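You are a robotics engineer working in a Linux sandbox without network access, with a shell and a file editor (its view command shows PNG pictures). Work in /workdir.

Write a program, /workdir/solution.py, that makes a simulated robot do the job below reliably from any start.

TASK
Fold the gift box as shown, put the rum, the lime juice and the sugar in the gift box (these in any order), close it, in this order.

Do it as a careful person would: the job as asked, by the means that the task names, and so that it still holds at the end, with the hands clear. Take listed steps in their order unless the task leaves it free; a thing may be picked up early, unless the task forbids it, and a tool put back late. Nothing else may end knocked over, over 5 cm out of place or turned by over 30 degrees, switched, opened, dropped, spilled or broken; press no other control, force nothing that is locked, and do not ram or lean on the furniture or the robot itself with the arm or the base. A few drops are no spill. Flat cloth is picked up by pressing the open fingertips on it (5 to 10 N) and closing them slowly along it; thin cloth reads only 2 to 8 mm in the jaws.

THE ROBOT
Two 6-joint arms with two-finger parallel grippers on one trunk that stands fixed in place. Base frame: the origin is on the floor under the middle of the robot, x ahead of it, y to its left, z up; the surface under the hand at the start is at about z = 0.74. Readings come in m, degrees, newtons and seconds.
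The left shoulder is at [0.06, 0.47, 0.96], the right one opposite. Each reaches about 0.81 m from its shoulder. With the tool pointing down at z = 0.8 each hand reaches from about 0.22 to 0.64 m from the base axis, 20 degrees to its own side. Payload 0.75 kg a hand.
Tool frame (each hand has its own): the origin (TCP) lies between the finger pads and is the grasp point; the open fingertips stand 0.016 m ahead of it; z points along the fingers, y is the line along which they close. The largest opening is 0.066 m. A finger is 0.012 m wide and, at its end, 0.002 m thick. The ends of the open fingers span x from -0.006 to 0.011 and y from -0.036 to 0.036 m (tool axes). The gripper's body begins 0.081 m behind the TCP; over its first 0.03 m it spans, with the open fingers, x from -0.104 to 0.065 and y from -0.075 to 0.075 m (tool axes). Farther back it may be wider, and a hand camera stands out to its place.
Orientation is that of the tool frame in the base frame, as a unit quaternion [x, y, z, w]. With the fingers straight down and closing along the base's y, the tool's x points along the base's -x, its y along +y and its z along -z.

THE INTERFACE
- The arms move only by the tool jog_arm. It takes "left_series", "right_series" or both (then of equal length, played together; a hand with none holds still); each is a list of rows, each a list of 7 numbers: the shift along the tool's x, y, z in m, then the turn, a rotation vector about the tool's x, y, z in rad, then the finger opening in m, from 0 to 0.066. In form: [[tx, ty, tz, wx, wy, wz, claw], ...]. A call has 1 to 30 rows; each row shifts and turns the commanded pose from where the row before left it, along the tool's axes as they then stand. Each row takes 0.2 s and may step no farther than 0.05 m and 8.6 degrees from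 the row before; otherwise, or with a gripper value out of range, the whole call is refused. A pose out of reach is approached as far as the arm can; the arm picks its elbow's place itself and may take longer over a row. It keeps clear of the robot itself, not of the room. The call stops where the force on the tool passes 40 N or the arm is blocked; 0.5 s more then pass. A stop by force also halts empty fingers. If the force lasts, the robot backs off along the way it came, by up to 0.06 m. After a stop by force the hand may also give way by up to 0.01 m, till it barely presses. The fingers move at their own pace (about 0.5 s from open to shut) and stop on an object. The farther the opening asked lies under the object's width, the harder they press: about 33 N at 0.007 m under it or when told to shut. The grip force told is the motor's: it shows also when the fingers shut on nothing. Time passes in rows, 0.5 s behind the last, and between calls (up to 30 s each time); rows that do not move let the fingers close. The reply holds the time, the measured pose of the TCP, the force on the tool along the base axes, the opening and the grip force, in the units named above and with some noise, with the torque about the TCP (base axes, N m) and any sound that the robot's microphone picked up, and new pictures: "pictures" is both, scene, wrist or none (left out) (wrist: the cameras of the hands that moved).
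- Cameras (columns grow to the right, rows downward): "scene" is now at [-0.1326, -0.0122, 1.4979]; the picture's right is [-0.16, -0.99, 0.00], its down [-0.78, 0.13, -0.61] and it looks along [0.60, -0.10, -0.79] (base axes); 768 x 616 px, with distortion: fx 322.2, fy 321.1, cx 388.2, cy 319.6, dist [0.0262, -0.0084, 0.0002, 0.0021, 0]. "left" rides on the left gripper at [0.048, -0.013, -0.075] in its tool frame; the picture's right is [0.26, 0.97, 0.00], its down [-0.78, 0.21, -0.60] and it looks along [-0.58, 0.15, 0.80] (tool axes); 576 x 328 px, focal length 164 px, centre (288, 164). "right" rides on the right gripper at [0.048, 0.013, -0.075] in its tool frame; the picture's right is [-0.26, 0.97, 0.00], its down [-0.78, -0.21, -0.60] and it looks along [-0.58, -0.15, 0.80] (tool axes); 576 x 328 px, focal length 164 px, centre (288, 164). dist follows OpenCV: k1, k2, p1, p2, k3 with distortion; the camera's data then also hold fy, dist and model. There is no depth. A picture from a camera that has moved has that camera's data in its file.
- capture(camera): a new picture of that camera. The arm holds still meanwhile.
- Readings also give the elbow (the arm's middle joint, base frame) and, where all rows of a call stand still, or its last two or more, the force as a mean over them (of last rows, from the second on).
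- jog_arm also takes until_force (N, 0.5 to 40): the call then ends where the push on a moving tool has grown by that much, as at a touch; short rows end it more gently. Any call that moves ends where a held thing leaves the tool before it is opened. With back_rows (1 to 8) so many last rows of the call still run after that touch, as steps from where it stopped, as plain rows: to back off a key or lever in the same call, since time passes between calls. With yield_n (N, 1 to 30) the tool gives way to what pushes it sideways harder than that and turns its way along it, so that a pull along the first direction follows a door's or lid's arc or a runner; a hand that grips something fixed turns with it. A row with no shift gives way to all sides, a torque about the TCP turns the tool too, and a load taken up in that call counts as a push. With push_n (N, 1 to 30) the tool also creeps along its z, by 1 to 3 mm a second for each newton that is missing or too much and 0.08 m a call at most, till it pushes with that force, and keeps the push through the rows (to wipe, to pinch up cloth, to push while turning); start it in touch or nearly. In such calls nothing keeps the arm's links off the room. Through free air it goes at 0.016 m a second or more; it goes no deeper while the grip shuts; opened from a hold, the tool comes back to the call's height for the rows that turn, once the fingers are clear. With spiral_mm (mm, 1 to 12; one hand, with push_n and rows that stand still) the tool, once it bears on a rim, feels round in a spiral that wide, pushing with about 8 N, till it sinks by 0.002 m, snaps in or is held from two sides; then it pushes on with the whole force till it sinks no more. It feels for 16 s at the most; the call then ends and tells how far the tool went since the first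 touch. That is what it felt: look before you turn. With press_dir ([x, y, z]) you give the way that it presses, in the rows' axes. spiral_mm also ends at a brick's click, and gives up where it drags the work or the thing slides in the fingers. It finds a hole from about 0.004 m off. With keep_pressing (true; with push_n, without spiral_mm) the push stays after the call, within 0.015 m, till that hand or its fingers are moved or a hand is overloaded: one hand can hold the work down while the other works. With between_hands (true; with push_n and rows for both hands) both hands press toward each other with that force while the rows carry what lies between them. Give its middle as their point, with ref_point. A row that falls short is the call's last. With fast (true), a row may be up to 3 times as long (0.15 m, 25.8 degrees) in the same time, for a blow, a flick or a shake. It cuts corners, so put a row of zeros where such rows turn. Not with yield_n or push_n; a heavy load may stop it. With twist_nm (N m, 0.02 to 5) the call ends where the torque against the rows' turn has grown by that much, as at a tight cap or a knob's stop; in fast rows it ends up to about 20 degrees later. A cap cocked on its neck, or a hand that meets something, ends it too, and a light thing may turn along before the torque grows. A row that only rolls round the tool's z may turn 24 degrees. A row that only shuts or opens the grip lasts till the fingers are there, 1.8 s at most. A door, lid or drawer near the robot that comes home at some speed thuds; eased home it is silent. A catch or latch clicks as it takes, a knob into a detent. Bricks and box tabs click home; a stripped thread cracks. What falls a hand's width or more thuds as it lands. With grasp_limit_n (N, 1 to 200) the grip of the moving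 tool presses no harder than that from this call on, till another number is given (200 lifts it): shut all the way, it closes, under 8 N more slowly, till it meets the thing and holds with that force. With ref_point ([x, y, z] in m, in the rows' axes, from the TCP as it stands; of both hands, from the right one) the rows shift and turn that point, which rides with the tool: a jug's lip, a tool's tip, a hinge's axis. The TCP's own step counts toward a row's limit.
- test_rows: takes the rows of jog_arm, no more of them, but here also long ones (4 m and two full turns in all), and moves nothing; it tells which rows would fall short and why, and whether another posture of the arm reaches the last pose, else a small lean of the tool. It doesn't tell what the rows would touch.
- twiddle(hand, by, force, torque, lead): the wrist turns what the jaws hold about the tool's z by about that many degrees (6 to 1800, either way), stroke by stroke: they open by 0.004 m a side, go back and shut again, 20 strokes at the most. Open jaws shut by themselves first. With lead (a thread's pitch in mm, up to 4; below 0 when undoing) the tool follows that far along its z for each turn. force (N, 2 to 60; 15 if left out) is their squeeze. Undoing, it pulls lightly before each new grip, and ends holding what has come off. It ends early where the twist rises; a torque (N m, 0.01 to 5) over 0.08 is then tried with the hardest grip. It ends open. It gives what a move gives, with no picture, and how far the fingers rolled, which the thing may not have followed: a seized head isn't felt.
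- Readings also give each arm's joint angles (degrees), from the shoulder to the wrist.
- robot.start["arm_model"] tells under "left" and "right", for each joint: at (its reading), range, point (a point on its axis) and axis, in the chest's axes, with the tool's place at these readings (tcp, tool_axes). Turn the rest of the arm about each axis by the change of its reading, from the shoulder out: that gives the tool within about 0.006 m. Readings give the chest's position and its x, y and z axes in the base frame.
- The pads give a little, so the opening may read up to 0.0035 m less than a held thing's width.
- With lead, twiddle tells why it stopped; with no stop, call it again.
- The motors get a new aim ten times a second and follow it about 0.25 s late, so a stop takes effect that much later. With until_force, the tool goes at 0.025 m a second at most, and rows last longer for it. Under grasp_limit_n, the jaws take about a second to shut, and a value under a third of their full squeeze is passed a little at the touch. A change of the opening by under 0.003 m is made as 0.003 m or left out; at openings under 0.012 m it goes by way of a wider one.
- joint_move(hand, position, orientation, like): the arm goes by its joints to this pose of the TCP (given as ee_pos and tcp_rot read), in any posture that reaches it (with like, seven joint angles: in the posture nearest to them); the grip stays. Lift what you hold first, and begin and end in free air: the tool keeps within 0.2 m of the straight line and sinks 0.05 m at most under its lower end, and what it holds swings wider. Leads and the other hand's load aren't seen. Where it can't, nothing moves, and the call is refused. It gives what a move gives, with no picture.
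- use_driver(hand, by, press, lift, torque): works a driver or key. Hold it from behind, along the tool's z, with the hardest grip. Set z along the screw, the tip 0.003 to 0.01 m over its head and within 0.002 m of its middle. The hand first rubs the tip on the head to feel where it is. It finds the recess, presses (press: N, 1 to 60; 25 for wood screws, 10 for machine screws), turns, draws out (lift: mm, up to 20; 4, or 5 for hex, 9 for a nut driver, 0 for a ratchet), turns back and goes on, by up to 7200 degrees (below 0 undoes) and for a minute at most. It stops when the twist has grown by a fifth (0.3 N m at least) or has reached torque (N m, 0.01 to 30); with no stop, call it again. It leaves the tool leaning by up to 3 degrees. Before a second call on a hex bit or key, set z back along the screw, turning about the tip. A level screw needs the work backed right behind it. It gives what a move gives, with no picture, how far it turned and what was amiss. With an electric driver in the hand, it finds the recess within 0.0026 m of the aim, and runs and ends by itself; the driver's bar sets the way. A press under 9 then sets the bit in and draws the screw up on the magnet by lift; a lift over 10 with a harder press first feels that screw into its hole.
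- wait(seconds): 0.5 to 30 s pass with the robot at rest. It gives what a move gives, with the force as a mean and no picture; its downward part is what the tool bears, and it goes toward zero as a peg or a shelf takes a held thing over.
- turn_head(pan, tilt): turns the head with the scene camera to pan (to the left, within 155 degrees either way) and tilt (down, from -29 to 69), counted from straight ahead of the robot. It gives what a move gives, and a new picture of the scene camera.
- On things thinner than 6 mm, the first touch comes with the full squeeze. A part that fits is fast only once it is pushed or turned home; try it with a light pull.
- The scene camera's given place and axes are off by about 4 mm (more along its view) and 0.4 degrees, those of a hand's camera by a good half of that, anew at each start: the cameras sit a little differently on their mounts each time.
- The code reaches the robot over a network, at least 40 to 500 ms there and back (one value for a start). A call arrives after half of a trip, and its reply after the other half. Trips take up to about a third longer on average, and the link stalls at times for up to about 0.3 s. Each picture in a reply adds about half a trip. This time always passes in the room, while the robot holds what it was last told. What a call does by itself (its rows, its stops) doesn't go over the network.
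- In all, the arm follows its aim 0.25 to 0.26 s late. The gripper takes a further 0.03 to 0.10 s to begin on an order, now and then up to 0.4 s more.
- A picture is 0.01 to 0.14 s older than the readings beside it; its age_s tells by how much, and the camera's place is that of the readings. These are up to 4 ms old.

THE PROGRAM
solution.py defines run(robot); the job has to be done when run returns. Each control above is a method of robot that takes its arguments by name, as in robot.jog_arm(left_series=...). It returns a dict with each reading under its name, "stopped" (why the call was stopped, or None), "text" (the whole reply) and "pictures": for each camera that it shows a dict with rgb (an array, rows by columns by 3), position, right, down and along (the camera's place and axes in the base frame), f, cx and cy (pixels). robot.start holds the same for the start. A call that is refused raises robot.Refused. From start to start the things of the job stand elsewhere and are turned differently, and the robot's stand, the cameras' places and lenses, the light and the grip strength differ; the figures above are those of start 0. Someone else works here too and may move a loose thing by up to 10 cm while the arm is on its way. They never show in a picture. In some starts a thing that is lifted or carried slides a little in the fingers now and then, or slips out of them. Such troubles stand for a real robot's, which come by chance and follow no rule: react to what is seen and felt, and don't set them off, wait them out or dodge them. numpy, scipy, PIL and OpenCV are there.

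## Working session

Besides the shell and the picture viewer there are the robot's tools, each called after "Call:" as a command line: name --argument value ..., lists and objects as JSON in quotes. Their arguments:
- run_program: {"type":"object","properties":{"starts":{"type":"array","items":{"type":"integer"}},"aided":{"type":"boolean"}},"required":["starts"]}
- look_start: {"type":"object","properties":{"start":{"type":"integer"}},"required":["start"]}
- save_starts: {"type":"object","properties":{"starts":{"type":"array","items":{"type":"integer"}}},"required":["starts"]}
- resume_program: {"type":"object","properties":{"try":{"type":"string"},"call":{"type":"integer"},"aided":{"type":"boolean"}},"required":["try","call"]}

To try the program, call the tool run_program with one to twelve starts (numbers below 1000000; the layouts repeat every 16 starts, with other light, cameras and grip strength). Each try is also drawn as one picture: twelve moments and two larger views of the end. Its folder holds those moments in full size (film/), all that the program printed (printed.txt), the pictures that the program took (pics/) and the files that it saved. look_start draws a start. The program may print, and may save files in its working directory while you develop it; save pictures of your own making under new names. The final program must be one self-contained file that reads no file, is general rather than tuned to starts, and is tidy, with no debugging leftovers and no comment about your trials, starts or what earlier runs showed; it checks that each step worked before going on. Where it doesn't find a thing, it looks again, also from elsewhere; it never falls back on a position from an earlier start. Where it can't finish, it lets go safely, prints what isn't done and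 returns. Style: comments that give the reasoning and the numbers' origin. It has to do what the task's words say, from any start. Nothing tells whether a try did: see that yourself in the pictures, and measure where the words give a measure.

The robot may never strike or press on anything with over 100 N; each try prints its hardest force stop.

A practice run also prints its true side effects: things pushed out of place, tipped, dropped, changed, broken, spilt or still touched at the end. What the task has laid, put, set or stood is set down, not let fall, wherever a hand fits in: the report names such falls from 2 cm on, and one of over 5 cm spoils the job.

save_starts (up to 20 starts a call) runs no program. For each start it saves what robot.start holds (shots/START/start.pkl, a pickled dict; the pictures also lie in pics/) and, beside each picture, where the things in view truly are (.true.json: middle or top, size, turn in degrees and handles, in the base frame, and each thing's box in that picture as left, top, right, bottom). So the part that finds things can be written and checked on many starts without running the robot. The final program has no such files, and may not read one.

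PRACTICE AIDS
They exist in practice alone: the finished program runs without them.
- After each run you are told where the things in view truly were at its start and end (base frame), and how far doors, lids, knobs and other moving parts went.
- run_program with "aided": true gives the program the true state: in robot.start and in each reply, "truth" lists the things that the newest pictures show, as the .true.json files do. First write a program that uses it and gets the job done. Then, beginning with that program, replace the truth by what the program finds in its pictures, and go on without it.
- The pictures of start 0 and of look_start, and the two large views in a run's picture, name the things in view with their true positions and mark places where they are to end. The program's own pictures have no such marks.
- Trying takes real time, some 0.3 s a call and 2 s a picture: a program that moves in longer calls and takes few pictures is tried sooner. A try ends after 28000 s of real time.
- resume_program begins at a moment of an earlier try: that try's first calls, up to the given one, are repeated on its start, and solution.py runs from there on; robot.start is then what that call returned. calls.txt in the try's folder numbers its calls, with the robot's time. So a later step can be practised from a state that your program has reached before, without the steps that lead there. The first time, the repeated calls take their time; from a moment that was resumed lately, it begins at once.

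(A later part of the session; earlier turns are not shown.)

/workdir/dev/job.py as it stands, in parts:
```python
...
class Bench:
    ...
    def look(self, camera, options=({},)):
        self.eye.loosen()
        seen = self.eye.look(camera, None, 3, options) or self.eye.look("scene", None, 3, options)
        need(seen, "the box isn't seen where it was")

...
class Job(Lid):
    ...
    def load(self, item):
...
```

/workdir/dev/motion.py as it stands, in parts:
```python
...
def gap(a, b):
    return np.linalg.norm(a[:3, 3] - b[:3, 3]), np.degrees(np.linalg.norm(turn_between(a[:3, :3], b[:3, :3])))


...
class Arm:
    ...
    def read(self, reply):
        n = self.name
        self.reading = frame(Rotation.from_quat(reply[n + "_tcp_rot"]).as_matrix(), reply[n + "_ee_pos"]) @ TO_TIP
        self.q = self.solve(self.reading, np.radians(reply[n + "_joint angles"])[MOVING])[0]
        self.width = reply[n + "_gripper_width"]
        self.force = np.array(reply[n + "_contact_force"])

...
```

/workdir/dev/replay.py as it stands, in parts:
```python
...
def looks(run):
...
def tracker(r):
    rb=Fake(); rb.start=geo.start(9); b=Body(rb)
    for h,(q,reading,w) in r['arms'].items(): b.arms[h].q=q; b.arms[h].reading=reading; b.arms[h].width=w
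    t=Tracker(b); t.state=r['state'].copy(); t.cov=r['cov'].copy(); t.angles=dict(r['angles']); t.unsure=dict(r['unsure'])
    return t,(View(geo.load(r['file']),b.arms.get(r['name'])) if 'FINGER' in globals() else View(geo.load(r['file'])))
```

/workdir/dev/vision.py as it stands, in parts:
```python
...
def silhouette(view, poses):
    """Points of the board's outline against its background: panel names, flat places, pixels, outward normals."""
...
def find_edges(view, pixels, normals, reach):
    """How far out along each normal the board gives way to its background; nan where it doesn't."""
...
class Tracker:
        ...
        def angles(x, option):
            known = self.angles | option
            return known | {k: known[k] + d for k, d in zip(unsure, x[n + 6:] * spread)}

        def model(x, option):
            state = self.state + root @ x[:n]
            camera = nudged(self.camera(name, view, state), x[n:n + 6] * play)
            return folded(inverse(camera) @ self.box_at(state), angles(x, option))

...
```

Call:
run_program --starts '[35,36,38,39,40,41,42,44,45,48]' --aided true

```text
start 35: the program ran to its end; ended at 1394 s after 684 calls; force stops 0; side effects: none; picture: runs/097_start35/film.png
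truly, at the start (base frame, m): gift box middle [0.406, 0.18, 0.741], turned -170.0 degrees; rum middle [0.437, 0.473, 0.751], turned 61.0 degrees; gift box inside top [0.406, 0.178, 0.743], turned -170.0 degrees; lime juice middle [0.547, -0.368, 0.75], turned 36.0 degrees; sugar middle [0.319, -0.218, 0.751], turned -130.0 degrees; gift box right lid wing middle [0.343, -0.08, 0.741], turned to 0.0 degrees (shut 90.0, open 0.0); gift box front wall middle [0.384, 0.301, 0.741], turned to -0.0 degrees (shut 90.0, open 0.0); gift box wall top middle [0.379, 0.331, 0.741], turned to -0.0 degrees (shut 90.0, open 0.0); gift box lid middle [0.448, -0.057, 0.741], turned to 0.0 degrees (shut 90.0, open 0.0); gift box lid flap middle [0.468, -0.169, 0.741], turned to 0.0 degrees (shut 90.0, open 0.0); gift box inner wall middle [0.374, 0.36, 0.741], turned to -0.0 degrees (shut 90.0, open 0.0); gift box left front ear middle [0.5, 0.321, 0.741], turned to -0.0 degrees (shut 90.0, open 0.0); gift box right front ear middle [0.268, 0.28, 0.741], turned to -0.0 degrees (shut 90.0, open 0.0); gift box left lid wing middle [0.555, -0.042, 0.741], turned to 0.0 degrees (shut 90.0, open 0.0); gift box left side middle [0.522, 0.201, 0.741], turned to 0.0 degrees (shut 90.0, open 0.0); gift box back wall middle [0.427, 0.059, 0.741], turned to -0.0 degrees (shut 90.0, open 0.0)
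truly, at the end (base frame, m): gift box inside top [0.363, 0.067, 0.743], turned -180.0 degrees; gift box wall top middle [0.362, 0.162, 0.795], turned to 81.6 degrees (shut 90.0, open 0.0); gift box front wall middle [0.362, 0.165, 0.768], turned to 89.5 degrees (shut 90.0, open 0.0); gift box inner wall middle [0.362, 0.158, 0.769], turned to 97.5 degrees (shut 90.0, open 0.0); gift box lid flap middle [0.362, 0.154, 0.769], turned to 86.6 degrees (shut 90.0, open 0.0); gift box lid middle [0.363, 0.062, 0.793], turned to 93.2 degrees (shut 90.0, open 0.0); gift box right side middle [0.272, 0.068, 0.768], turned to 90.5 degrees (shut 90.0, open 0.0); gift box right lid wing middle [0.277, 0.064, 0.772], turned to 92.1 degrees (shut 90.0, open 0.0); gift box left side middle [0.455, 0.069, 0.768], turned to 89.6 degrees (shut 90.0, open 0.0); gift box back wall middle [0.364, -0.029, 0.768], turned to 87.8 degrees (shut 90.0, open 0.0)
truly, parts that move: gift box right lid wing turns from 90 (shut) to 0 (open) degrees: 0 at the start, 0 to 156.9 on the way, 92.1 at the end; gift box front wall turns from 90 (shut) to 0 (open) degrees: -0 at the start, -0.1 to 90.5 on the way, 89.5 at the end; gift box wall top turns from 90 (shut) to 0 (open) degrees: -0 at the start, -0 to 97 on the way, 81.6 at the end; gift box lid turns from 90 (shut) to 0 (open) degrees: 0 at the start, -1.5 to 112.8 on the way, 93.2 at the end; gift box lid flap turns from 90 (shut) to 0 (open) degrees: 0 at the start, -11.5 to 141.7 on the way, 86.6 at the end; gift box inner wall turns from 90 (shut) to 0 (open) degrees: -0 at the start, -0 to 110.9 on the way, 97.5 at the end; gift box left front ear turns from 90 (shut) to 0 (open) degrees: -0 at the start, -76.5 to 161.2 on the way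, 89.9 at the end; gift box right front ear turns from 90 (shut) to 0 (open) degrees: -0 at the start, -78.9 to 162.3 on the way, 89.6 at the end

start 36: the program ran to its end; ended at 2022 s after 1184 calls; force stops 0; side effects: none; picture: runs/097_start36/film.png
truly, at the start (base frame, m): gift box middle [0.354, 0.116, 0.741], turned -160.0 degrees; rum middle [0.667, 0.346, 0.751], turned 132.0 degrees; gift box inside top [0.354, 0.115, 0.743], turned -160.0 degrees; lime juice middle [0.549, -0.358, 0.75], turned 116.0 degrees; sugar middle [0.424, -0.319, 0.751], turned -66.0 degrees; gift box right lid wing middle [0.336, -0.151, 0.741], turned to 0.0 degrees (shut 90.0, open 0.0); gift box lid middle [0.436, -0.111, 0.741], turned to 0.0 degrees (shut 90.0, open 0.0); gift box lid flap middle [0.474, -0.217, 0.741], turned to 0.0 degrees (shut 90.0, open 0.0); gift box right back ear middle [0.284, -0.039, 0.741], turned to 0.0 degrees (shut 90.0, open 0.0); gift box back wall middle [0.396, 0.0, 0.741], turned to -0.0 degrees (shut 90.0, open 0.0); gift box left lid wing middle [0.538, -0.077, 0.741], turned to 0.0 degrees (shut 90.0, open 0.0); gift box right side middle [0.242, 0.076, 0.741], turned to 0.0 degrees (shut 90.0, open 0.0); gift box right front ear middle [0.201, 0.191, 0.741], turned to -0.0 degrees (shut 90.0, open 0.0); gift box left back ear middle [0.506, 0.041, 0.741], turned to 0.0 degrees (shut 90.0, open 0.0); gift box front wall middle [0.312, 0.232, 0.741], turned to -0.0 degrees (shut 90.0, open 0.0); gift box wall top middle [0.301, 0.26, 0.741], turned to -0.0 degrees (shut 90.0, open 0.0)
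truly, at the end (base frame, m): gift box inside top [0.365, 0.072, 0.743], turned -179.0 degrees; gift box wall top middle [0.364, 0.167, 0.795], turned to 82.9 degrees (shut 90.0, open 0.0); gift box front wall middle [0.364, 0.17, 0.768], turned to 89.5 degrees (shut 90.0, open 0.0); gift box inner wall middle [0.364, 0.163, 0.769], turned to 96.2 degrees (shut 90.0, open 0.0); gift box lid flap middle [0.364, 0.158, 0.766], turned to 85.5 degrees (shut 90.0, open 0.0); gift box lid middle [0.365, 0.066, 0.791], turned to 94.3 degrees (shut 90.0, open 0.0); gift box right side middle [0.274, 0.072, 0.768], turned to 90.6 degrees (shut 90.0, open 0.0); gift box right lid wing middle [0.279, 0.068, 0.77], turned to 90.7 degrees (shut 90.0, open 0.0); gift box left side middle [0.457, 0.074, 0.768], turned to 89.9 degrees (shut 90.0, open 0.0)
truly, parts that move: gift box right lid wing turns from 90 (shut) to 0 (open) degrees: 0 at the start, 0 to 156.3 on the way, 90.7 at the end; gift box lid turns from 90 (shut) to 0 (open) degrees: 0 at the start, -1.6 to 113.7 on the way, 94.3 at the end; gift box lid flap turns from 90 (shut) to 0 (open) degrees: 0 at the start, -10.5 to 138.4 on the way, 85.5 at the end; gift box right back ear turns from 90 (shut) to 0 (open) degrees: 0 at the start, -77 to 172 on the way, 89.4 at the end; gift box back wall turns from 90 (shut) to 0 (open) degrees: -0 at the start, -3 to 90.5 on the way, 87.8 at the end; gift box left lid wing turns from 90 (shut) to 0 (open) degrees: 0 at the start, -0.2 to 162.6 on the way, 93.9 at the end; gift box right side turns from 90 (shut) to 0 (open) degrees: 0 at the start, 0 to 160.7 on the way, 90.6 at the end; gift box right front ear turns from 90 (shut) to 0 (open) degrees: -0 at the start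, -77 to 162.8 on the way, 89.6 at the end
fold the near side: the side doesn't come up
fold the near side: the side doesn't come up
fold the front wall: the inner wall isn't between the fingers
fold the front wall: the inner wall isn't between the fingers
put in the rum: stopped in row 3 (left hand): the held thing left the tool; the commanded pose is now the meas
close the box: the lid doesn't stay shut

start 38: the program ran to its end; ended at 1387 s after 722 calls; force stops 0; side effects: none; picture: runs/097_start38/film.png
truly, at the start (base frame, m): gift box middle [0.31, -0.081, 0.741], turned 162.0 degrees; rum middle [0.446, 0.311, 0.751], turned 176.0 degrees; gift box inside top [0.31, -0.082, 0.743], turned 162.0 degrees; lime juice middle [0.476, -0.393, 0.75], turned -163.0 degrees; sugar middle [0.368, -0.46, 0.751], turned -113.0 degrees; gift box front wall middle [0.348, 0.037, 0.741], turned to -0.0 degrees (shut 90.0, open 0.0); gift box wall top middle [0.357, 0.065, 0.741], turned to -0.0 degrees (shut 90.0, open 0.0); gift box inner wall middle [0.366, 0.093, 0.741], turned to -0.0 degrees (shut 90.0, open 0.0); gift box left front ear middle [0.46, 0.0, 0.741], turned to -0.0 degrees (shut 90.0, open 0.0); gift box right front ear middle [0.235, 0.072, 0.741], turned to -0.0 degrees (shut 90.0, open 0.0); gift box left side middle [0.423, -0.117, 0.741], turned to 0.0 degrees (shut 90.0, open 0.0); gift box right side middle [0.198, -0.045, 0.741], turned to 0.0 degrees (shut 90.0, open 0.0); gift box left lid wing middle [0.339, -0.347, 0.741], turned to 0.0 degrees (shut 90.0, open 0.0); gift box back wall middle [0.273, -0.198, 0.741], turned to -0.0 degrees (shut 90.0, open 0.0); gift box left back ear middle [0.385,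 -0.233, 0.741], turned to 0.0 degrees (shut 90.0, open 0.0); gift box lid middle [0.237, -0.31, 0.741], turned to 0.0 degrees (shut 90.0, open 0.0)
truly, at the end (base frame, m): gift box inside top [0.37, 0.069, 0.743], turned -179.0 degrees; gift box wall top middle [0.368, 0.164, 0.795], turned to 82.5 degrees (shut 90.0, open 0.0); gift box front wall middle [0.368, 0.168, 0.768], turned to 89.5 degrees (shut 90.0, open 0.0); gift box inner wall middle [0.368, 0.16, 0.769], turned to 96.6 degrees (shut 90.0, open 0.0); gift box lid flap middle [0.369, 0.156, 0.768], turned to 86.1 degrees (shut 90.0, open 0.0); gift box lid middle [0.37, 0.064, 0.792], turned to 93.7 degrees (shut 90.0, open 0.0); gift box right side middle [0.279, 0.069, 0.768], turned to 90.7 degrees (shut 90.0, open 0.0); gift box right lid wing middle [0.284, 0.065, 0.771], turned to 93.4 degrees (shut 90.0, open 0.0); gift box left side middle [0.461, 0.072, 0.768], turned to 89.6 degrees (shut 90.0, open 0.0); gift box back wall middle [0.371, -0.027, 0.768], turned to 87.7 degrees (shut 90.0, open 0.0)
truly, parts that move: gift box front wall turns from 90 (shut) to 0 (open) degrees: -0 at the start, -0.1 to 90.5 on the way, 89.5 at the end; gift box wall top turns from 90 (shut) to 0 (open) degrees: -0 at the start, -0 to 97.4 on the way, 82.5 at the end; gift box inner wall turns from 90 (shut) to 0 (open) degrees: -0 at the start, -0.1 to 109.7 on the way, 96.6 at the end; gift box left front ear turns from 90 (shut) to 0 (open) degrees: -0 at the start, -77.5 to 165 on the way, 89.6 at the end; gift box right front ear turns from 90 (shut) to 0 (open) degrees: -0 at the start, -78.9 to 162.8 on the way, 89.6 at the end; gift box left side turns from 90 (shut) to 0 (open) degrees: 0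 at the start, -0.1 to 160.9 on the way, 89.6 at the end; gift box right side turns from 90 (shut) to 0 (open) degrees: 0 at the start, 0 to 161.4 on the way, 90.7 at the end; gift box left lid wing turns from 90 (shut) to 0 (open) degrees: 0 at the start, 0 to 162.7 on the way, 94 at the end

start 39: the program ran to its end; ended at 1356 s after 709 calls; force stops 0; side effects: none; picture: runs/097_start39/film.png
truly, at the start (base frame, m): gift box middle [0.445, 0.128, 0.741], turned 160.0 degrees; rum middle [0.425, 0.418, 0.751], turned 18.0 degrees; gift box inside top [0.445, 0.126, 0.743], turned 160.0 degrees; lime juice middle [0.71, -0.382, 0.75], turned 52.0 degrees; sugar middle [0.423, -0.338, 0.751], turned 54.0 degrees; gift box lid middle [0.363, -0.099, 0.741], turned to 0.0 degrees (shut 90.0, open 0.0); gift box lid flap middle [0.324, -0.206, 0.741], turned to 0.0 degrees (shut 90.0, open 0.0); gift box left lid wing middle [0.463, -0.139, 0.741], turned to 0.0 degrees (shut 90.0, open 0.0); gift box right side middle [0.334, 0.168, 0.741], turned to 0.0 degrees (shut 90.0, open 0.0); gift box right back ear middle [0.293, 0.053, 0.741], turned to 0.0 degrees (shut 90.0, open 0.0); gift box right lid wing middle [0.26, -0.066, 0.741], turned to 0.0 degrees (shut 90.0, open 0.0); gift box back wall middle [0.403, 0.012, 0.741], turned to -0.0 degrees (shut 90.0, open 0.0); gift box left back ear middle [0.514, -0.028, 0.741], turned to 0.0 degrees (shut 90.0, open 0.0); gift box right front ear middle [0.376, 0.283, 0.741], turned to -0.0 degrees (shut 90.0, open 0.0); gift box front wall middle [0.487, 0.244, 0.741], turned to -0.0 degrees (shut 90.0, open 0.0); gift box wall top middle [0.497, 0.272, 0.741], turned to -0.0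 degrees (shut 90.0, open 0.0)
truly, at the end (base frame, m): gift box inside top [0.366, 0.068, 0.743], turned -180.0 degrees; gift box wall top middle [0.365, 0.164, 0.795], turned to 81.3 degrees (shut 90.0, open 0.0); gift box front wall middle [0.365, 0.167, 0.768], turned to 89.5 degrees (shut 90.0, open 0.0); gift box inner wall middle [0.365, 0.16, 0.769], turned to 97.8 degrees (shut 90.0, open 0.0); gift box lid flap middle [0.365, 0.156, 0.766], turned to 86.3 degrees (shut 90.0, open 0.0); gift box lid middle [0.366, 0.064, 0.791], turned to 93.7 degrees (shut 90.0, open 0.0); gift box right side middle [0.275, 0.069, 0.768], turned to 90.4 degrees (shut 90.0, open 0.0); gift box right lid wing middle [0.279, 0.066, 0.77], turned to 90.8 degrees (shut 90.0, open 0.0); gift box left side middle [0.458, 0.071, 0.768], turned to 89.6 degrees (shut 90.0, open 0.0)
truly, parts that move: gift box lid turns from 90 (shut) to 0 (open) degrees: 0 at the start, -1.5 to 111.9 on the way, 93.7 at the end; gift box lid flap turns from 90 (shut) to 0 (open) degrees: 0 at the start, -12.7 to 142.9 on the way, 86.3 at the end; gift box left lid wing turns from 90 (shut) to 0 (open) degrees: 0 at the start, -0.2 to 165 on the way, 95.7 at the end; gift box right side turns from 90 (shut) to 0 (open) degrees: 0 at the start, 0 to 161.2 on the way, 90.4 at the end; gift box right back ear turns from 90 (shut) to 0 (open) degrees: 0 at the start, -78.7 to 172 on the way, 92.7 at the end; gift box right lid wing turns from 90 (shut) to 0 (open) degrees: 0 at the start, -0.1 to 156.3 on the way, 90.8 at the end; gift box back wall turns from 90 (shut) to 0 (open) degrees: -0 at the start, -2.2 to 90.7 on the way, 88.4 at the end; gift box left back ear turns from 90 (shut) to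 0 (open) degrees: 0 at the start, -75 to 172 on the way, 91.6 at the end

start 40: the program ran to its end; ended at 1410 s after 699 calls; force stops 0; side effects: none; picture: runs/097_start40/film.png
truly, at the start (base frame, m): gift box middle [0.431, 0.099, 0.741], turned 146.0 degrees; rum middle [0.298, 0.509, 0.751], turned 49.0 degrees; gift box inside top [0.43, 0.097, 0.743], turned 146.0 degrees; lime juice middle [0.48, -0.233, 0.75], turned -150.0 degrees; sugar middle [0.364, -0.393, 0.751], turned -129.0 degrees; gift box lid middle [0.297, -0.102, 0.741], turned to 0.0 degrees (shut 90.0, open 0.0); gift box right lid wing middle [0.205, -0.045, 0.741], turned to 0.0 degrees (shut 90.0, open 0.0); gift box right back ear middle [0.265, 0.063, 0.741], turned to 0.0 degrees (shut 90.0, open 0.0); gift box lid flap middle [0.234, -0.196, 0.741], turned to 0.0 degrees (shut 90.0, open 0.0); gift box right side middle [0.333, 0.164, 0.741], turned to 0.0 degrees (shut 90.0, open 0.0); gift box back wall middle [0.362, -0.004, 0.741], turned to -0.0 degrees (shut 90.0, open 0.0); gift box left lid wing middle [0.384, -0.165, 0.741], turned to 0.0 degrees (shut 90.0, open 0.0); gift box left back ear middle [0.461, -0.069, 0.741], turned to 0.0 degrees (shut 90.0, open 0.0); gift box right front ear middle [0.401, 0.266, 0.741], turned to -0.0 degrees (shut 90.0, open 0.0); gift box front wall middle [0.5, 0.201, 0.741], turned to -0.0 degrees (shut 90.0, open 0.0); gift box left side middle [0.529, 0.033, 0.741], turned to 0.0 degrees (shut 90.0, open 0.0)
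truly, at the end (base frame, m): gift box inside top [0.365, 0.068, 0.743], turned -179.0 degrees; gift box wall top middle [0.363, 0.163, 0.795], turned to 81.8 degrees (shut 90.0, open 0.0); gift box front wall middle [0.363, 0.166, 0.768], turned to 89.5 degrees (shut 90.0, open 0.0); gift box inner wall middle [0.363, 0.159, 0.769], turned to 97.4 degrees (shut 90.0, open 0.0); gift box lid flap middle [0.363, 0.155, 0.769], turned to 87.5 degrees (shut 90.0, open 0.0); gift box lid middle [0.365, 0.063, 0.793], turned to 92.5 degrees (shut 90.0, open 0.0); gift box right lid wing middle [0.279, 0.065, 0.772], turned to 94.6 degrees (shut 90.0, open 0.0); gift box right side middle [0.273, 0.068, 0.768], turned to 89.8 degrees (shut 90.0, open 0.0); gift box left side middle [0.456, 0.071, 0.768], turned to 89.8 degrees (shut 90.0, open 0.0); gift box back wall middle [0.367, -0.028, 0.768], turned to 88.6 degrees (shut 90.0, open 0.0)
truly, parts that move: gift box lid turns from 90 (shut) to 0 (open) degrees: 0 at the start, -1.5 to 114.6 on the way, 92.5 at the end; gift box right lid wing turns from 90 (shut) to 0 (open) degrees: 0 at the start, 0 to 161.4 on the way, 94.6 at the end; gift box right back ear turns from 90 (shut) to 0 (open) degrees: 0 at the start, -78.1 to 172 on the way, 99 at the end; gift box lid flap turns from 90 (shut) to 0 (open) degrees: 0 at the start, -9.5 to 147.9 on the way, 87.5 at the end; gift box right side turns from 90 (shut) to 0 (open) degrees: 0 at the start, 0 to 161 on the way, 89.8 at the end; gift box back wall turns from 90 (shut) to 0 (open) degrees: -0 at the start, -1.5 to 90.8 on the way, 88.6 at the end; gift box left lid wing turns from 90 (shut) to 0 (open) degrees: 0 at the start, 0 to 167.1 on the way, 97.6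 at the end; gift box left back ear turns from 90 (shut) to 0 (open) degrees: 0 at the start, -75 to 172 on the way, 99.4 at the end

start 41: the program ran to its end; ended at 1302 s after 689 calls; force stops 0; side effects: none; picture: runs/097_start41/film.png
truly, at the start (base frame, m): gift box middle [0.406, 0.096, 0.741], turned 180.0 degrees; rum middle [0.667, 0.404, 0.751], turned 123.0 degrees; gift box inside top [0.405, 0.094, 0.743], turned 180.0 degrees; lime juice middle [0.609, -0.444, 0.75], turned 69.0 degrees; sugar middle [0.325, -0.393, 0.751], turned -136.0 degrees; gift box front wall middle [0.406, 0.219, 0.741], turned to -0.0 degrees (shut 90.0, open 0.0); gift box wall top middle [0.407, 0.249, 0.741], turned to -0.0 degrees (shut 90.0, open 0.0); gift box right side middle [0.287, 0.097, 0.741], turned to 0.0 degrees (shut 90.0, open 0.0); gift box right front ear middle [0.288, 0.219, 0.741], turned to -0.0 degrees (shut 90.0, open 0.0); gift box inner wall middle [0.407, 0.278, 0.741], turned to -0.0 degrees (shut 90.0, open 0.0); gift box right lid wing middle [0.296, -0.148, 0.741], turned to 0.0 degrees (shut 90.0, open 0.0); gift box left side middle [0.524, 0.095, 0.741], turned to 0.0 degrees (shut 90.0, open 0.0); gift box left front ear middle [0.524, 0.217, 0.741], turned to -0.0 degrees (shut 90.0, open 0.0); gift box lid middle [0.404, -0.145, 0.741], turned to 0.0 degrees (shut 90.0, open 0.0); gift box right back ear middle [0.287, -0.026, 0.741], turned to 0.0 degrees (shut 90.0, open 0.0); gift box back wall middle [0.405, -0.027, 0.741], turned to -0.0 degrees (shut 90.0, open 0.0)
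truly, at the end (base frame, m): gift box inside top [0.365, 0.069, 0.743], turned -179.0 degrees; gift box wall top middle [0.364, 0.164, 0.795], turned to 82.8 degrees (shut 90.0, open 0.0); gift box front wall middle [0.364, 0.167, 0.768], turned to 89.5 degrees (shut 90.0, open 0.0); gift box inner wall middle [0.364, 0.16, 0.769], turned to 96.4 degrees (shut 90.0, open 0.0); gift box lid flap middle [0.364, 0.156, 0.766], turned to 86.9 degrees (shut 90.0, open 0.0); gift box lid middle [0.365, 0.065, 0.791], turned to 93.1 degrees (shut 90.0, open 0.0); gift box right side middle [0.274, 0.069, 0.768], turned to 91.4 degrees (shut 90.0, open 0.0); gift box left side middle [0.457, 0.072, 0.768], turned to 89.5 degrees (shut 90.0, open 0.0)
truly, parts that move: gift box front wall turns from 90 (shut) to 0 (open) degrees: -0 at the start, -0.1 to 90.5 on the way, 89.5 at the end; gift box wall top turns from 90 (shut) to 0 (open) degrees: -0 at the start, -0 to 97 on the way, 82.8 at the end; gift box right side turns from 90 (shut) to 0 (open) degrees: 0 at the start, 0 to 161.5 on the way, 91.4 at the end; gift box right front ear turns from 90 (shut) to 0 (open) degrees: -0 at the start, -78.9 to 164.1 on the way, 89.6 at the end; gift box inner wall turns from 90 (shut) to 0 (open) degrees: -0 at the start, -0 to 110.1 on the way, 96.4 at the end; gift box right lid wing turns from 90 (shut) to 0 (open) degrees: 0 at the start, -0.4 to 159.5 on the way, 93 at the end; gift box left side turns from 90 (shut) to 0 (open) degrees: 0 at the start, -0.1 to 160.8 on the way, 89.5 at the end; gift box left front ear turns from 90 (shut) to 0 (open) degrees: -0 at the start, -77.2 to 161.3 on the way, 89.7 at the end

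start 42: the program ran to its end; ended at 1429 s after 694 calls; force stops 0; side effects: none; picture: runs/097_start42/film.png
truly, at the start (base frame, m): gift box middle [0.432, 0.045, 0.741], turned 158.0 degrees; rum middle [0.527, 0.479, 0.751], turned -114.0 degrees; gift box inside top [0.431, 0.043, 0.743], turned 158.0 degrees; lime juice middle [0.514, -0.306, 0.75], turned 28.0 degrees; sugar middle [0.297, -0.397, 0.751], turned 179.0 degrees; gift box right side middle [0.322, 0.09, 0.741], turned to 0.0 degrees (shut 90.0, open 0.0); gift box right front ear middle [0.37, 0.203, 0.741], turned to -0.0 degrees (shut 90.0, open 0.0); gift box front wall middle [0.479, 0.159, 0.741], turned to -0.0 degrees (shut 90.0, open 0.0); gift box right back ear middle [0.276, -0.023, 0.741], turned to 0.0 degrees (shut 90.0, open 0.0); gift box wall top middle [0.49, 0.186, 0.741], turned to -0.0 degrees (shut 90.0, open 0.0); gift box lid middle [0.339, -0.178, 0.741], turned to 0.0 degrees (shut 90.0, open 0.0); gift box inner wall middle [0.502, 0.214, 0.741], turned to -0.0 degrees (shut 90.0, open 0.0); gift box back wall middle [0.385, -0.069, 0.741], turned to -0.0 degrees (shut 90.0, open 0.0); gift box right lid wing middle [0.238, -0.14, 0.741], turned to 0.0 degrees (shut 90.0, open 0.0); gift box left lid wing middle [0.438, -0.223, 0.741], turned to 0.0 degrees (shut 90.0, open 0.0); gift box left back ear middle [0.494, -0.114, 0.741], turned to 0.0 degrees (shut 90.0, open 0.0)
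truly, at the end (base frame, m): gift box inside top [0.36, 0.069, 0.743], turned -180.0 degrees; gift box wall top middle [0.359, 0.165, 0.795], turned to 77.6 degrees (shut 90.0, open 0.0); gift box front wall middle [0.359, 0.168, 0.768], turned to 89.6 degrees (shut 90.0, open 0.0); gift box inner wall middle [0.359, 0.161, 0.77], turned to 101.4 degrees (shut 90.0, open 0.0); gift box lid flap middle [0.359, 0.157, 0.768], turned to 87.2 degrees (shut 90.0, open 0.0); gift box lid middle [0.36, 0.065, 0.792], turned to 92.8 degrees (shut 90.0, open 0.0); gift box right side middle [0.268, 0.071, 0.768], turned to 90.2 degrees (shut 90.0, open 0.0); gift box right lid wing middle [0.274, 0.068, 0.771], turned to 93.7 degrees (shut 90.0, open 0.0); gift box left side middle [0.451, 0.071, 0.768], turned to 89.8 degrees (shut 90.0, open 0.0); gift box back wall middle [0.36, -0.026, 0.768], turned to 88.6 degrees (shut 90.0, open 0.0)
truly, parts that move: gift box right side turns from 90 (shut) to 0 (open) degrees: 0 at the start, 0 to 161.3 on the way, 90.2 at the end; gift box right front ear turns from 90 (shut) to 0 (open) degrees: -0 at the start, -78.8 to 164 on the way, 89.6 at the end; gift box front wall turns from 90 (shut) to 0 (open) degrees: -0 at the start, -0.1 to 90.4 on the way, 89.6 at the end; gift box right back ear turns from 90 (shut) to 0 (open) degrees: 0 at the start, -78.9 to 172 on the way, 98 at the end; gift box wall top turns from 90 (shut) to 0 (open) degrees: -0 at the start, -0 to 97.1 on the way, 77.6 at the end; gift box lid turns from 90 (shut) to 0 (open) degrees: 0 at the start, -1.6 to 111.8 on the way, 92.8 at the end; gift box inner wall turns from 90 (shut) to 0 (open) degrees: -0 at the start, -0 to 112.8 on the way, 101.4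 at the end; gift box back wall turns from 90 (shut) to 0 (open) degrees: -0 at the start, -3 to 90.8 on the way, 88.6 at the end
close the box: the lid doesn't stay shut

start 44: the program ran to its end; ended at 1418 s after 727 calls; force stops 0; side effects: none; picture: runs/097_start44/film.png
truly, at the start (base frame, m): gift box middle [0.366, 0.045, 0.741], turned 153.0 degrees; rum middle [0.597, 0.412, 0.751], turned -18.0 degrees; gift box inside top [0.365, 0.043, 0.743], turned 153.0 degrees; lime juice middle [0.479, -0.361, 0.75], turned 154.0 degrees; sugar middle [0.293, -0.407, 0.751], turned 14.0 degrees; gift box right front ear middle [0.316, 0.207, 0.741], turned to -0.0 degrees (shut 90.0, open 0.0); gift box right side middle [0.261, 0.098, 0.741], turned to 0.0 degrees (shut 90.0, open 0.0); gift box front wall middle [0.422, 0.155, 0.741], turned to -0.0 degrees (shut 90.0, open 0.0); gift box wall top middle [0.435, 0.181, 0.741], turned to -0.0 degrees (shut 90.0, open 0.0); gift box left lid wing middle [0.352, -0.223, 0.741], turned to 0.0 degrees (shut 90.0, open 0.0); gift box inner wall middle [0.448, 0.208, 0.741], turned to -0.0 degrees (shut 90.0, open 0.0); gift box left back ear middle [0.416, -0.118, 0.741], turned to 0.0 degrees (shut 90.0, open 0.0); gift box lid middle [0.257, -0.171, 0.741], turned to 0.0 degrees (shut 90.0, open 0.0); gift box back wall middle [0.31, -0.065, 0.741], turned to -0.0 degrees (shut 90.0, open 0.0); gift box right back ear middle [0.205, -0.012, 0.741], turned to 0.0 degrees (shut 90.0, open 0.0); gift box left front ear middle [0.527, 0.101, 0.741], turned to -0.0 degrees (shut 90.0, open 0.0)
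truly, at the end (base frame, m): gift box inside top [0.366, 0.06, 0.743], turned -179.0 degrees; gift box wall top middle [0.364, 0.155, 0.795], turned to 82.3 degrees (shut 90.0, open 0.0); gift box front wall middle [0.364, 0.158, 0.768], turned to 89.5 degrees (shut 90.0, open 0.0); gift box inner wall middle [0.364, 0.151, 0.769], turned to 96.9 degrees (shut 90.0, open 0.0); gift box lid flap middle [0.364, 0.147, 0.766], turned to 86.9 degrees (shut 90.0, open 0.0); gift box lid middle [0.366, 0.055, 0.791], turned to 93.1 degrees (shut 90.0, open 0.0); gift box right side middle [0.274, 0.06, 0.768], turned to 90.0 degrees (shut 90.0, open 0.0); gift box right lid wing middle [0.281, 0.056, 0.77], turned to 95.6 degrees (shut 90.0, open 0.0); gift box left side middle [0.458, 0.063, 0.768], turned to 89.5 degrees (shut 90.0, open 0.0); gift box back wall middle [0.368, -0.036, 0.768], turned to 88.9 degrees (shut 90.0, open 0.0)
truly, parts that move: gift box right front ear turns from 90 (shut) to 0 (open) degrees: -0 at the start, -77.8 to 163.2 on the way, 89.5 at the end; gift box right side turns from 90 (shut) to 0 (open) degrees: 0 at the start, 0 to 160.9 on the way, 90 at the end; gift box front wall turns from 90 (shut) to 0 (open) degrees: -0 at the start, -0.1 to 90.5 on the way, 89.5 at the end; gift box wall top turns from 90 (shut) to 0 (open) degrees: -0 at the start, -0 to 97.3 on the way, 82.3 at the end; gift box left lid wing turns from 90 (shut) to 0 (open) degrees: 0 at the start, 0 to 167.5 on the way, 97.5 at the end; gift box inner wall turns from 90 (shut) to 0 (open) degrees: -0 at the start, -0 to 109.9 on the way, 96.9 at the end; gift box left back ear turns from 90 (shut) to 0 (open) degrees: 0 at the start, -75.7 to 172 on the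 way, 94 at the end; gift box lid turns from 90 (shut) to 0 (open) degrees: 0 at the start, -1.5 to 113.7 on the way, 93.1 at the end
put in the sugar: stopped in row 1 (right hand): the held thing left the tool; the commanded pose is now the m

start 45: the program ran to its end; ended at 1316 s after 705 calls; force stops 0; side effects: none; picture: runs/097_start45/film.png
truly, at the start (base frame, m): gift box middle [0.405, 0.076, 0.741], turned 164.0 degrees; rum middle [0.378, 0.393, 0.751], turned 43.0 degrees; gift box inside top [0.405, 0.075, 0.743], turned 164.0 degrees; lime juice middle [0.505, -0.307, 0.75], turned 105.0 degrees; sugar middle [0.288, -0.418, 0.751], turned 164.0 degrees; gift box lid middle [0.337, -0.155, 0.741], turned to 0.0 degrees (shut 90.0, open 0.0); gift box left lid wing middle [0.439, -0.189, 0.741], turned to 0.0 degrees (shut 90.0, open 0.0); gift box lid flap middle [0.304, -0.264, 0.741], turned to 0.0 degrees (shut 90.0, open 0.0); gift box right lid wing middle [0.232, -0.128, 0.741], turned to 0.0 degrees (shut 90.0, open 0.0); gift box back wall middle [0.37, -0.042, 0.741], turned to -0.0 degrees (shut 90.0, open 0.0); gift box left back ear middle [0.484, -0.075, 0.741], turned to 0.0 degrees (shut 90.0, open 0.0); gift box right side middle [0.292, 0.11, 0.741], turned to 0.0 degrees (shut 90.0, open 0.0); gift box right back ear middle [0.257, -0.008, 0.741], turned to 0.0 degrees (shut 90.0, open 0.0); gift box right front ear middle [0.327, 0.227, 0.741], turned to -0.0 degrees (shut 90.0, open 0.0); gift box front wall middle [0.44, 0.195, 0.741], turned to -0.0 degrees (shut 90.0, open 0.0); gift box wall top middle [0.449, 0.223, 0.741], turned to -0.0 degrees (shut 90.0, open 0.0)
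truly, at the end (base frame, m): gift box inside top [0.361, 0.068, 0.743], turned -179.0 degrees; gift box wall top middle [0.359, 0.164, 0.795], turned to 83.0 degrees (shut 90.0, open 0.0); gift box front wall middle [0.359, 0.167, 0.768], turned to 89.5 degrees (shut 90.0, open 0.0); gift box inner wall middle [0.359, 0.16, 0.769], turned to 96.1 degrees (shut 90.0, open 0.0); gift box lid flap middle [0.359, 0.155, 0.767], turned to 85.9 degrees (shut 90.0, open 0.0); gift box lid middle [0.362, 0.063, 0.792], turned to 94.0 degrees (shut 90.0, open 0.0); gift box right side middle [0.27, 0.068, 0.768], turned to 89.8 degrees (shut 90.0, open 0.0); gift box right lid wing middle [0.275, 0.064, 0.771], turned to 90.9 degrees (shut 90.0, open 0.0); gift box left side middle [0.453, 0.072, 0.768], turned to 89.6 degrees (shut 90.0, open 0.0); gift box back wall middle [0.364, -0.028, 0.768], turned to 87.7 degrees (shut 90.0, open 0.0)
truly, parts that move: gift box lid turns from 90 (shut) to 0 (open) degrees: 0 at the start, -1.6 to 112.3 on the way, 94 at the end; gift box left lid wing turns from 90 (shut) to 0 (open) degrees: 0 at the start, -0.1 to 160.7 on the way, 92.7 at the end; gift box lid flap turns from 90 (shut) to 0 (open) degrees: 0 at the start, -15.4 to 141.1 on the way, 85.9 at the end; gift box right lid wing turns from 90 (shut) to 0 (open) degrees: 0 at the start, 0 to 157.1 on the way, 90.9 at the end; gift box back wall turns from 90 (shut) to 0 (open) degrees: -0 at the start, -3 to 89.7 on the way, 87.7 at the end; gift box left back ear turns from 90 (shut) to 0 (open) degrees: 0 at the start, -77.5 to 172 on the way, 90.6 at the end; gift box right side turns from 90 (shut) to 0 (open) degrees: 0 at the start, 0 to 160.9 on the way, 89.8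 at the end; gift box right back ear turns from 90 (shut) to 0 (open) degrees: 0 at the start, -77.5 to 172 on the way, 91.3 at the end
put in the rum: stopped in row 8 (left hand): the held thing left the tool; the commanded pose is now the meas

start 48: the program ran to its end; ended at 1393 s after 672 calls; force stops 0; side effects: none; picture: runs/097_start48/film.png
truly, at the start (base frame, m): gift box middle [0.375, -0.069, 0.741], turned -167.0 degrees; rum middle [0.313, 0.324, 0.751], turned 140.0 degrees; gift box inside top [0.375, -0.071, 0.743], turned -167.0 degrees; lime juice middle [0.274, -0.44, 0.75], turned -178.0 degrees; sugar middle [0.512, -0.509, 0.751], turned -35.0 degrees; gift box front wall middle [0.347, 0.051, 0.741], turned to -0.0 degrees (shut 90.0, open 0.0); gift box wall top middle [0.34, 0.08, 0.741], turned to -0.0 degrees (shut 90.0, open 0.0); gift box inner wall middle [0.334, 0.108, 0.741], turned to -0.0 degrees (shut 90.0, open 0.0); gift box right front ear middle [0.232, 0.023, 0.741], turned to -0.0 degrees (shut 90.0, open 0.0); gift box right side middle [0.259, -0.096, 0.741], turned to 0.0 degrees (shut 90.0, open 0.0); gift box left front ear middle [0.462, 0.076, 0.741], turned to -0.0 degrees (shut 90.0, open 0.0); gift box left side middle [0.49, -0.043, 0.741], turned to 0.0 degrees (shut 90.0, open 0.0); gift box right lid wing middle [0.324, -0.332, 0.741], turned to 0.0 degrees (shut 90.0, open 0.0); gift box back wall middle [0.402, -0.19, 0.741], turned to -0.0 degrees (shut 90.0, open 0.0); gift box lid middle [0.429, -0.305, 0.741], turned to 0.0 degrees (shut 90.0, open 0.0); gift box lid flap middle [0.454, -0.415, 0.741], turned to 0.0 degrees (shut 90.0, open 0.0)
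truly, at the end (base frame, m): gift box inside top [0.363, 0.073, 0.743], turned -179.0 degrees; gift box wall top middle [0.361, 0.168, 0.795], turned to 76.9 degrees (shut 90.0, open 0.0); gift box front wall middle [0.361, 0.171, 0.768], turned to 89.6 degrees (shut 90.0, open 0.0); gift box inner wall middle [0.362, 0.164, 0.77], turned to 102.1 degrees (shut 90.0, open 0.0); gift box lid flap middle [0.362, 0.16, 0.767], turned to 86.9 degrees (shut 90.0, open 0.0); gift box lid middle [0.363, 0.068, 0.792], turned to 93.1 degrees (shut 90.0, open 0.0); gift box right side middle [0.271, 0.073, 0.768], turned to 89.8 degrees (shut 90.0, open 0.0); gift box right lid wing middle [0.278, 0.07, 0.771], turned to 95.5 degrees (shut 90.0, open 0.0); gift box left side middle [0.455, 0.076, 0.768], turned to 89.8 degrees (shut 90.0, open 0.0)
truly, parts that move: gift box front wall turns from 90 (shut) to 0 (open) degrees: -0 at the start, -0.1 to 90.5 on the way, 89.6 at the end; gift box wall top turns from 90 (shut) to 0 (open) degrees: -0 at the start, -0 to 88.9 on the way, 76.9 at the end; gift box inner wall turns from 90 (shut) to 0 (open) degrees: -0 at the start, -0 to 112 on the way, 102.1 at the end; gift box right front ear turns from 90 (shut) to 0 (open) degrees: -0 at the start, -78.2 to 161.5 on the way, 89.7 at the end; gift box right side turns from 90 (shut) to 0 (open) degrees: 0 at the start, 0 to 161 on the way, 89.8 at the end; gift box left front ear turns from 90 (shut) to 0 (open) degrees: -0 at the start, -76.8 to 161.2 on the way, 90 at the end; gift box left side turns from 90 (shut) to 0 (open) degrees: 0 at the start, 0 to 160.6 on the way, 89.8 at the end; gift box right lid wing turns from 90 (shut) to 0 (open) degrees: 0 at the start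, 0 to 163 on the way, 95.5 at the end
```

```bash
cd /workdir; for s in 42 36; do echo "#### $s"; sed -n '/== 21/,$p' runs/097_start$s/log.txt | cut -c1-170 | sed 's/rum([^)]*)//; s/lime([^)]*)//; s/sugar([^)]*)//' | awk '{print} /FAILED #/{n++} n>=1{exit}' | grep -v "^ *#[0-9]* t[0-9]* *$"; done
```

```text
#### 42
== 21 close the box
      width left 59.6
      look #635 left 45 51 0.2 True err [-1.3 -2.5] -0.4 |  | est/true 
      width left 8.2
      look #643 left 100 104 1.6 True err [ 2.5 -3.5] -0.3 | WT78 LID30 BW40 box(359 73 741 y0 t0)   sugar(354 17 754 y0 t0
      look #646 right 30 54 1.5 True err [2.6 3.5] -0.1 | box(360 70 741 y0 t0)    | est/true 
      raised #649 t1361 LID62 BW87 
         [  1.6 -96.2  60.4]
      left up #651 t1365 
      (24, 156, 38, 66) #654 t1370 LID67 BW89 
         [  2.5  70.3 110.7] [  1.5 -93.5  59.4] [ 8.7 -9.1 -2.3] [-3.4 -8.8  4.9]
      (21, 146, 42, 39) #657 t1373 FL120 LID71 box(359 70 741 y0 t0)
         [  2.5  49.3 101.8] [  0.6 -93.2  58.8] [0.  2.6 4.3] [ -5.6 -10.    7. ]
      (9.5, 146, 42, 39) #660 t1376 LID83
         [ 2.6 55.7 68. ] [  0.4 -90.4  57. ] [1.9 1.7 5.3] [ -7.3 -10.1   4.5]
      (8.5, 146, 20, 45) #663 t1379 FL96 BW91
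         [ 1.3 62.2 70.8] [  0.2 -89.2  56.9] [-7.   6.6  1.9] [-7.2 -9.1  5.2]
      (6, 150, 6, 60) #666 t1381 FL94 LID85
         [ 0.6 75.9 67.4] [  0.3 -88.9  56.2] [-8.4  8.6  1.1] [ -7.4 -11.1   5. ]
      (-0.5, 153, 0, 60) #669 t1384 FL89 LID91
         [-0.7 79.5 51.3] [  0.7 -87.5  54.5] [ 1.  -2.5 14.5] [ -5.8 -15.   14.2]
      right off #674 t1390 LID93
      parked #681 t1404 FL87 BW89
      look #683 scene 265 284 0.6 True  |  | est/true FL 78/87 LID 74/93
!! close the box: the lid doesn't stay shut
   FAILED #684 t1415 
#### 36
== 21 close the box
      width left 58.5
      look #1082 left 37 37 0.2 True err [-3.1  4.1] 0.1 |  | est/true nBE 100/88
      width left 8.4
      look #1090 left 98 100 0.9 True err [-2.7 -3.1] -0.8 | box(365 74 741 y1 t0)    | est/true n
      look #1093 right 24 49 0.2 False err [-2.7 -3.1] -0.8 | LID29 | est/true nBE 100/88
      look #1094 scene 395 415 1.0 True err [-3.  -1.3] -0.6 |  | est/true nBE 100/88
      raised #1097 t1893 LID57 BW80 
         [  3.1 -95.   65.3]
      left up #1099 t1897 
      (24, 156, 38, 66) #1102 t1901 fBE89 LID71 BW85 box(365 75 741 y1 t0)
         [  3.3  70.7 110. ] [  0.4 -93.1  59.1] [ 8.1 -8.  -1.4] [-6.1 -6.6  4.5]
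      (21, 146, 42, 39) #1105 t1904 FL113 LID74
         [  3.9  51.2 101.9] [  0.1 -92.5  58.3] [2.7 1.  4.8] [ -7.9 -10.6   6.4]
      (9.5, 146, 42, 39) #1108 t1907 FL120 LID83 BW88
         [ 2.3 56.6 68.6] [  0.2 -89.4  57.3] [2.3 0.5 4.1] [ -7.9 -10.6   7. ]
      (8.5, 146, 20, 45) #1111 t1909 FL95 BW90
         [ 2.3 63.4 69.7] [  0.2 -87.9  57. ] [-7.4  8.2  0.3] [-3.3 -6.9  4.4]
      (6, 150, 6, 60) #1114 t1911 LID85
         [ 0.9 75.6 67.7] [  0.1 -87.6  56.7] [-7.   8.   1.5] [-5.3 -8.4  4.9]
      (-0.5, 153, 0, 60) #1117 t1913 FL89 LID92
         [-1.4 82.6 49. ] [  0.1 -85.8  55.3] [-0.7 -0.4  9.9] [ -5.9 -13.9  13.6]
      right off #1122 t1919 FL87
      parked #1129 t1931 LID94
      look #1131 scene 253 285 0.3 True  |  | est/true FL 77/86 LID 74/94
!! close the box: the lid doesn't stay shut
   FAILED #1132 t1942 
```

```bash
cd /workdir; cat >> dev/replay.py <<'E'
def files(run):
    d='/workdir/runs/'+run; pics=sorted(glob.glob(d+'/pics/*.png'),key=lambda f:int(f.split('/')[-1].split('_')[0]))
    calls=[int(l.split()[0]) for l in open(d+'/calls.txt') if 'capture' in l or 'turn_head' in l]; n=min(len(pics),len(calls)); return dict(zip(calls[-n:],pics[-n:]))
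def logged(run):
    F=files(run); L=pickle.load(open('/workdir/runs/'+run+'/looks.pkl','rb'))
    for r in L: r['file']=F.get(r['n'])
    return L
E
cat > /tmp/cl.py <<'E'
import sys; sys.argv=sys.argv[:1]
exec(open('/workdir/dev/replay.py').read())
ims=[]
for run,n in (('097_start42',683),('097_start36',1131)):
    r=[r for r in logged(run) if r['n']==n][0]; row=[]
    for o in r['options'][:2]:
        t,view=tracker(r); t.look('scene',view,3,[o]); _print(run,o,t.last,t.angles['back wall'],t.angles['lid'])
        im=cv2.resize(view.rgb.clip(0,255).astype(np.uint8),None,fx=4,fy=4,interpolation=cv2.INTER_CUBIC)
        nm,pl,px,nr=silhouette(*t.shown); of=find_edges(view,px,nr,3)
        for p,k in zip(px,of): cv2.circle(im,tuple((4*p+2).astype(int)),1,(0,0,255) if abs(k)<1.2 else (255,0,0),-1)
        c=(4*px.mean(0)).astype(int); row.append(im[c[1]-200:c[1]+200,c[0]-250:c[0]+250])
    ims.append(np.hstack(row))
cv2.imwrite('/tmp/a.png',np.vstack(ims)[...,::-1])
E
python3 /tmp/cl.py
```

```text
097_start42 {'back wall': 89, 'lid': 91} ('scene', 265, 284, 0.7, True) 86.99259801916325 89.33818024874833
097_start42 {'back wall': 86, 'lid': 75} ('scene', 265, 284, 0.6, True) 87.13317140374076 73.79227158085001
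097_start36 {'back wall': 89, 'lid': 91} ('scene', 253, 285, 0.5, True) 86.06737673053918 89.1550206901805
097_start36 {'back wall': 86, 'lid': 75} ('scene', 253, 285, 0.3, True) 86.22358006398767 73.8593306675859
```

View /tmp/a.png

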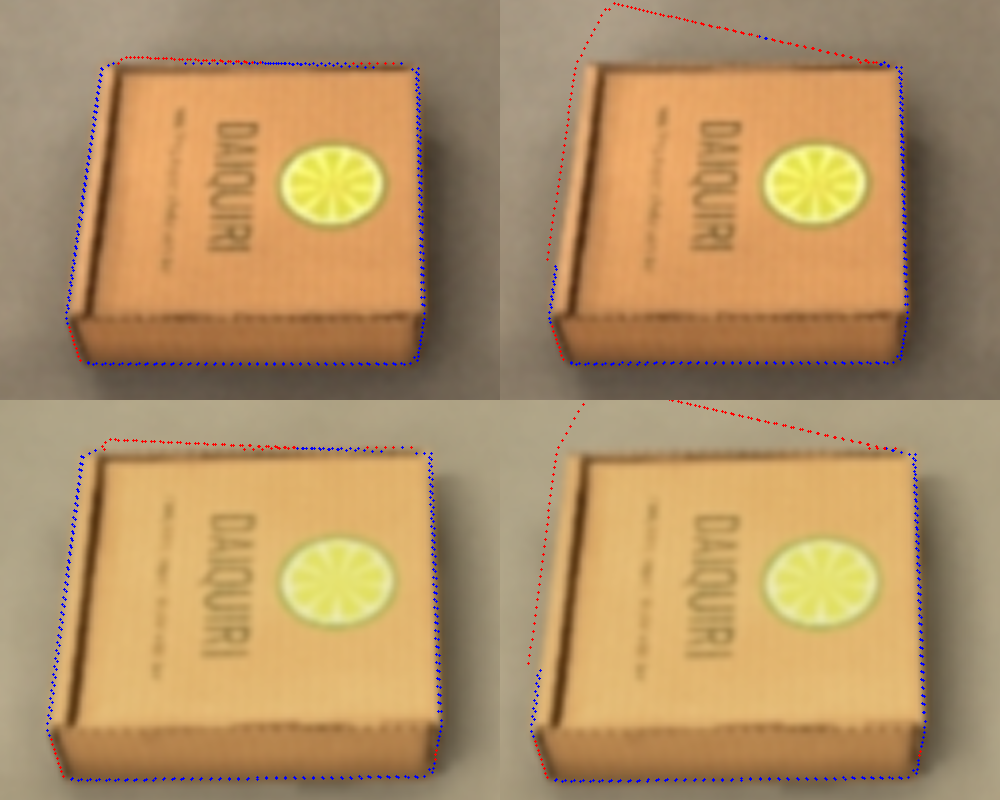

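```bash
cd /workdir; cat > /tmp/cl2.py <<'E'
import sys; sys.argv=sys.argv[:1]
exec(open('/workdir/dev/replay.py').read())
r=[r for r in logged('097_start42') if r['n']==683][0]
_fit=fit
def fit(view,model,x,reaches):
    for k in range(1,len(reaches)+1):
        o=_fit(view,model,x,reaches[:k]); P=model(o[0]); n=silhouette(view,P)[0]
        _print(reaches[:k],o[2:],len(n),o[0][40:],'lid',gap(P['lid'],P['floor'])[1])
    return o
_print(r['unsure'])
for o in r['options'][:2]:
    t,view=tracker(r); t.look('scene',view,3,[o])
E
python3 /tmp/cl2.py; python3 --version
```

```text
{'near side': 0, 'near front ear': 0, 'near back ear': 0, 'far side': 0, 'far front ear': 0, 'far back ear': 0, 'front wall': 0, 'wall top': 0, 'inner wall': 0, 'back wall': np.float64(2.0), 'flap': np.float64(2.0), 'lid': np.float64(2.0), 'far wing': np.float64(2.0), 'near wing': np.float64(2.0)}
[10] (262, 285) 337 [-0.2  0.  -0.3  0.   0. ] lid 175.7190230901499
[10, 6] (318, 337) 307 [-0.2  0.   0.1  0.   0. ] lid 179.20231895163138
[10, 6, 3] (288, 307) 284 [-0.2  0.   0.2  0.   0. ] lid 179.66685911505783
[10, 6, 3, 3] (265, 284) 340 [-0.3  0.  -0.2  0.   0. ] lid 176.3307782679116
[10] (268, 300) 341 [ 0.3 -1.2  1.7  0.   0. ] lid 177.67197454363895
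[10, 6] (321, 341) 302 [0.2 0.  2.1 0.  0. ] lid 179.2826752615128
[10, 6, 3] (283, 302) 284 [0.2 0.  2.2 0.  0. ] lid 179.6213715682661
[10, 6, 3, 3] (265, 284) 300 [ 0.1  0.  -0.2  0.   0. ] lid 160.92544298459077
Python 3.13.15
```

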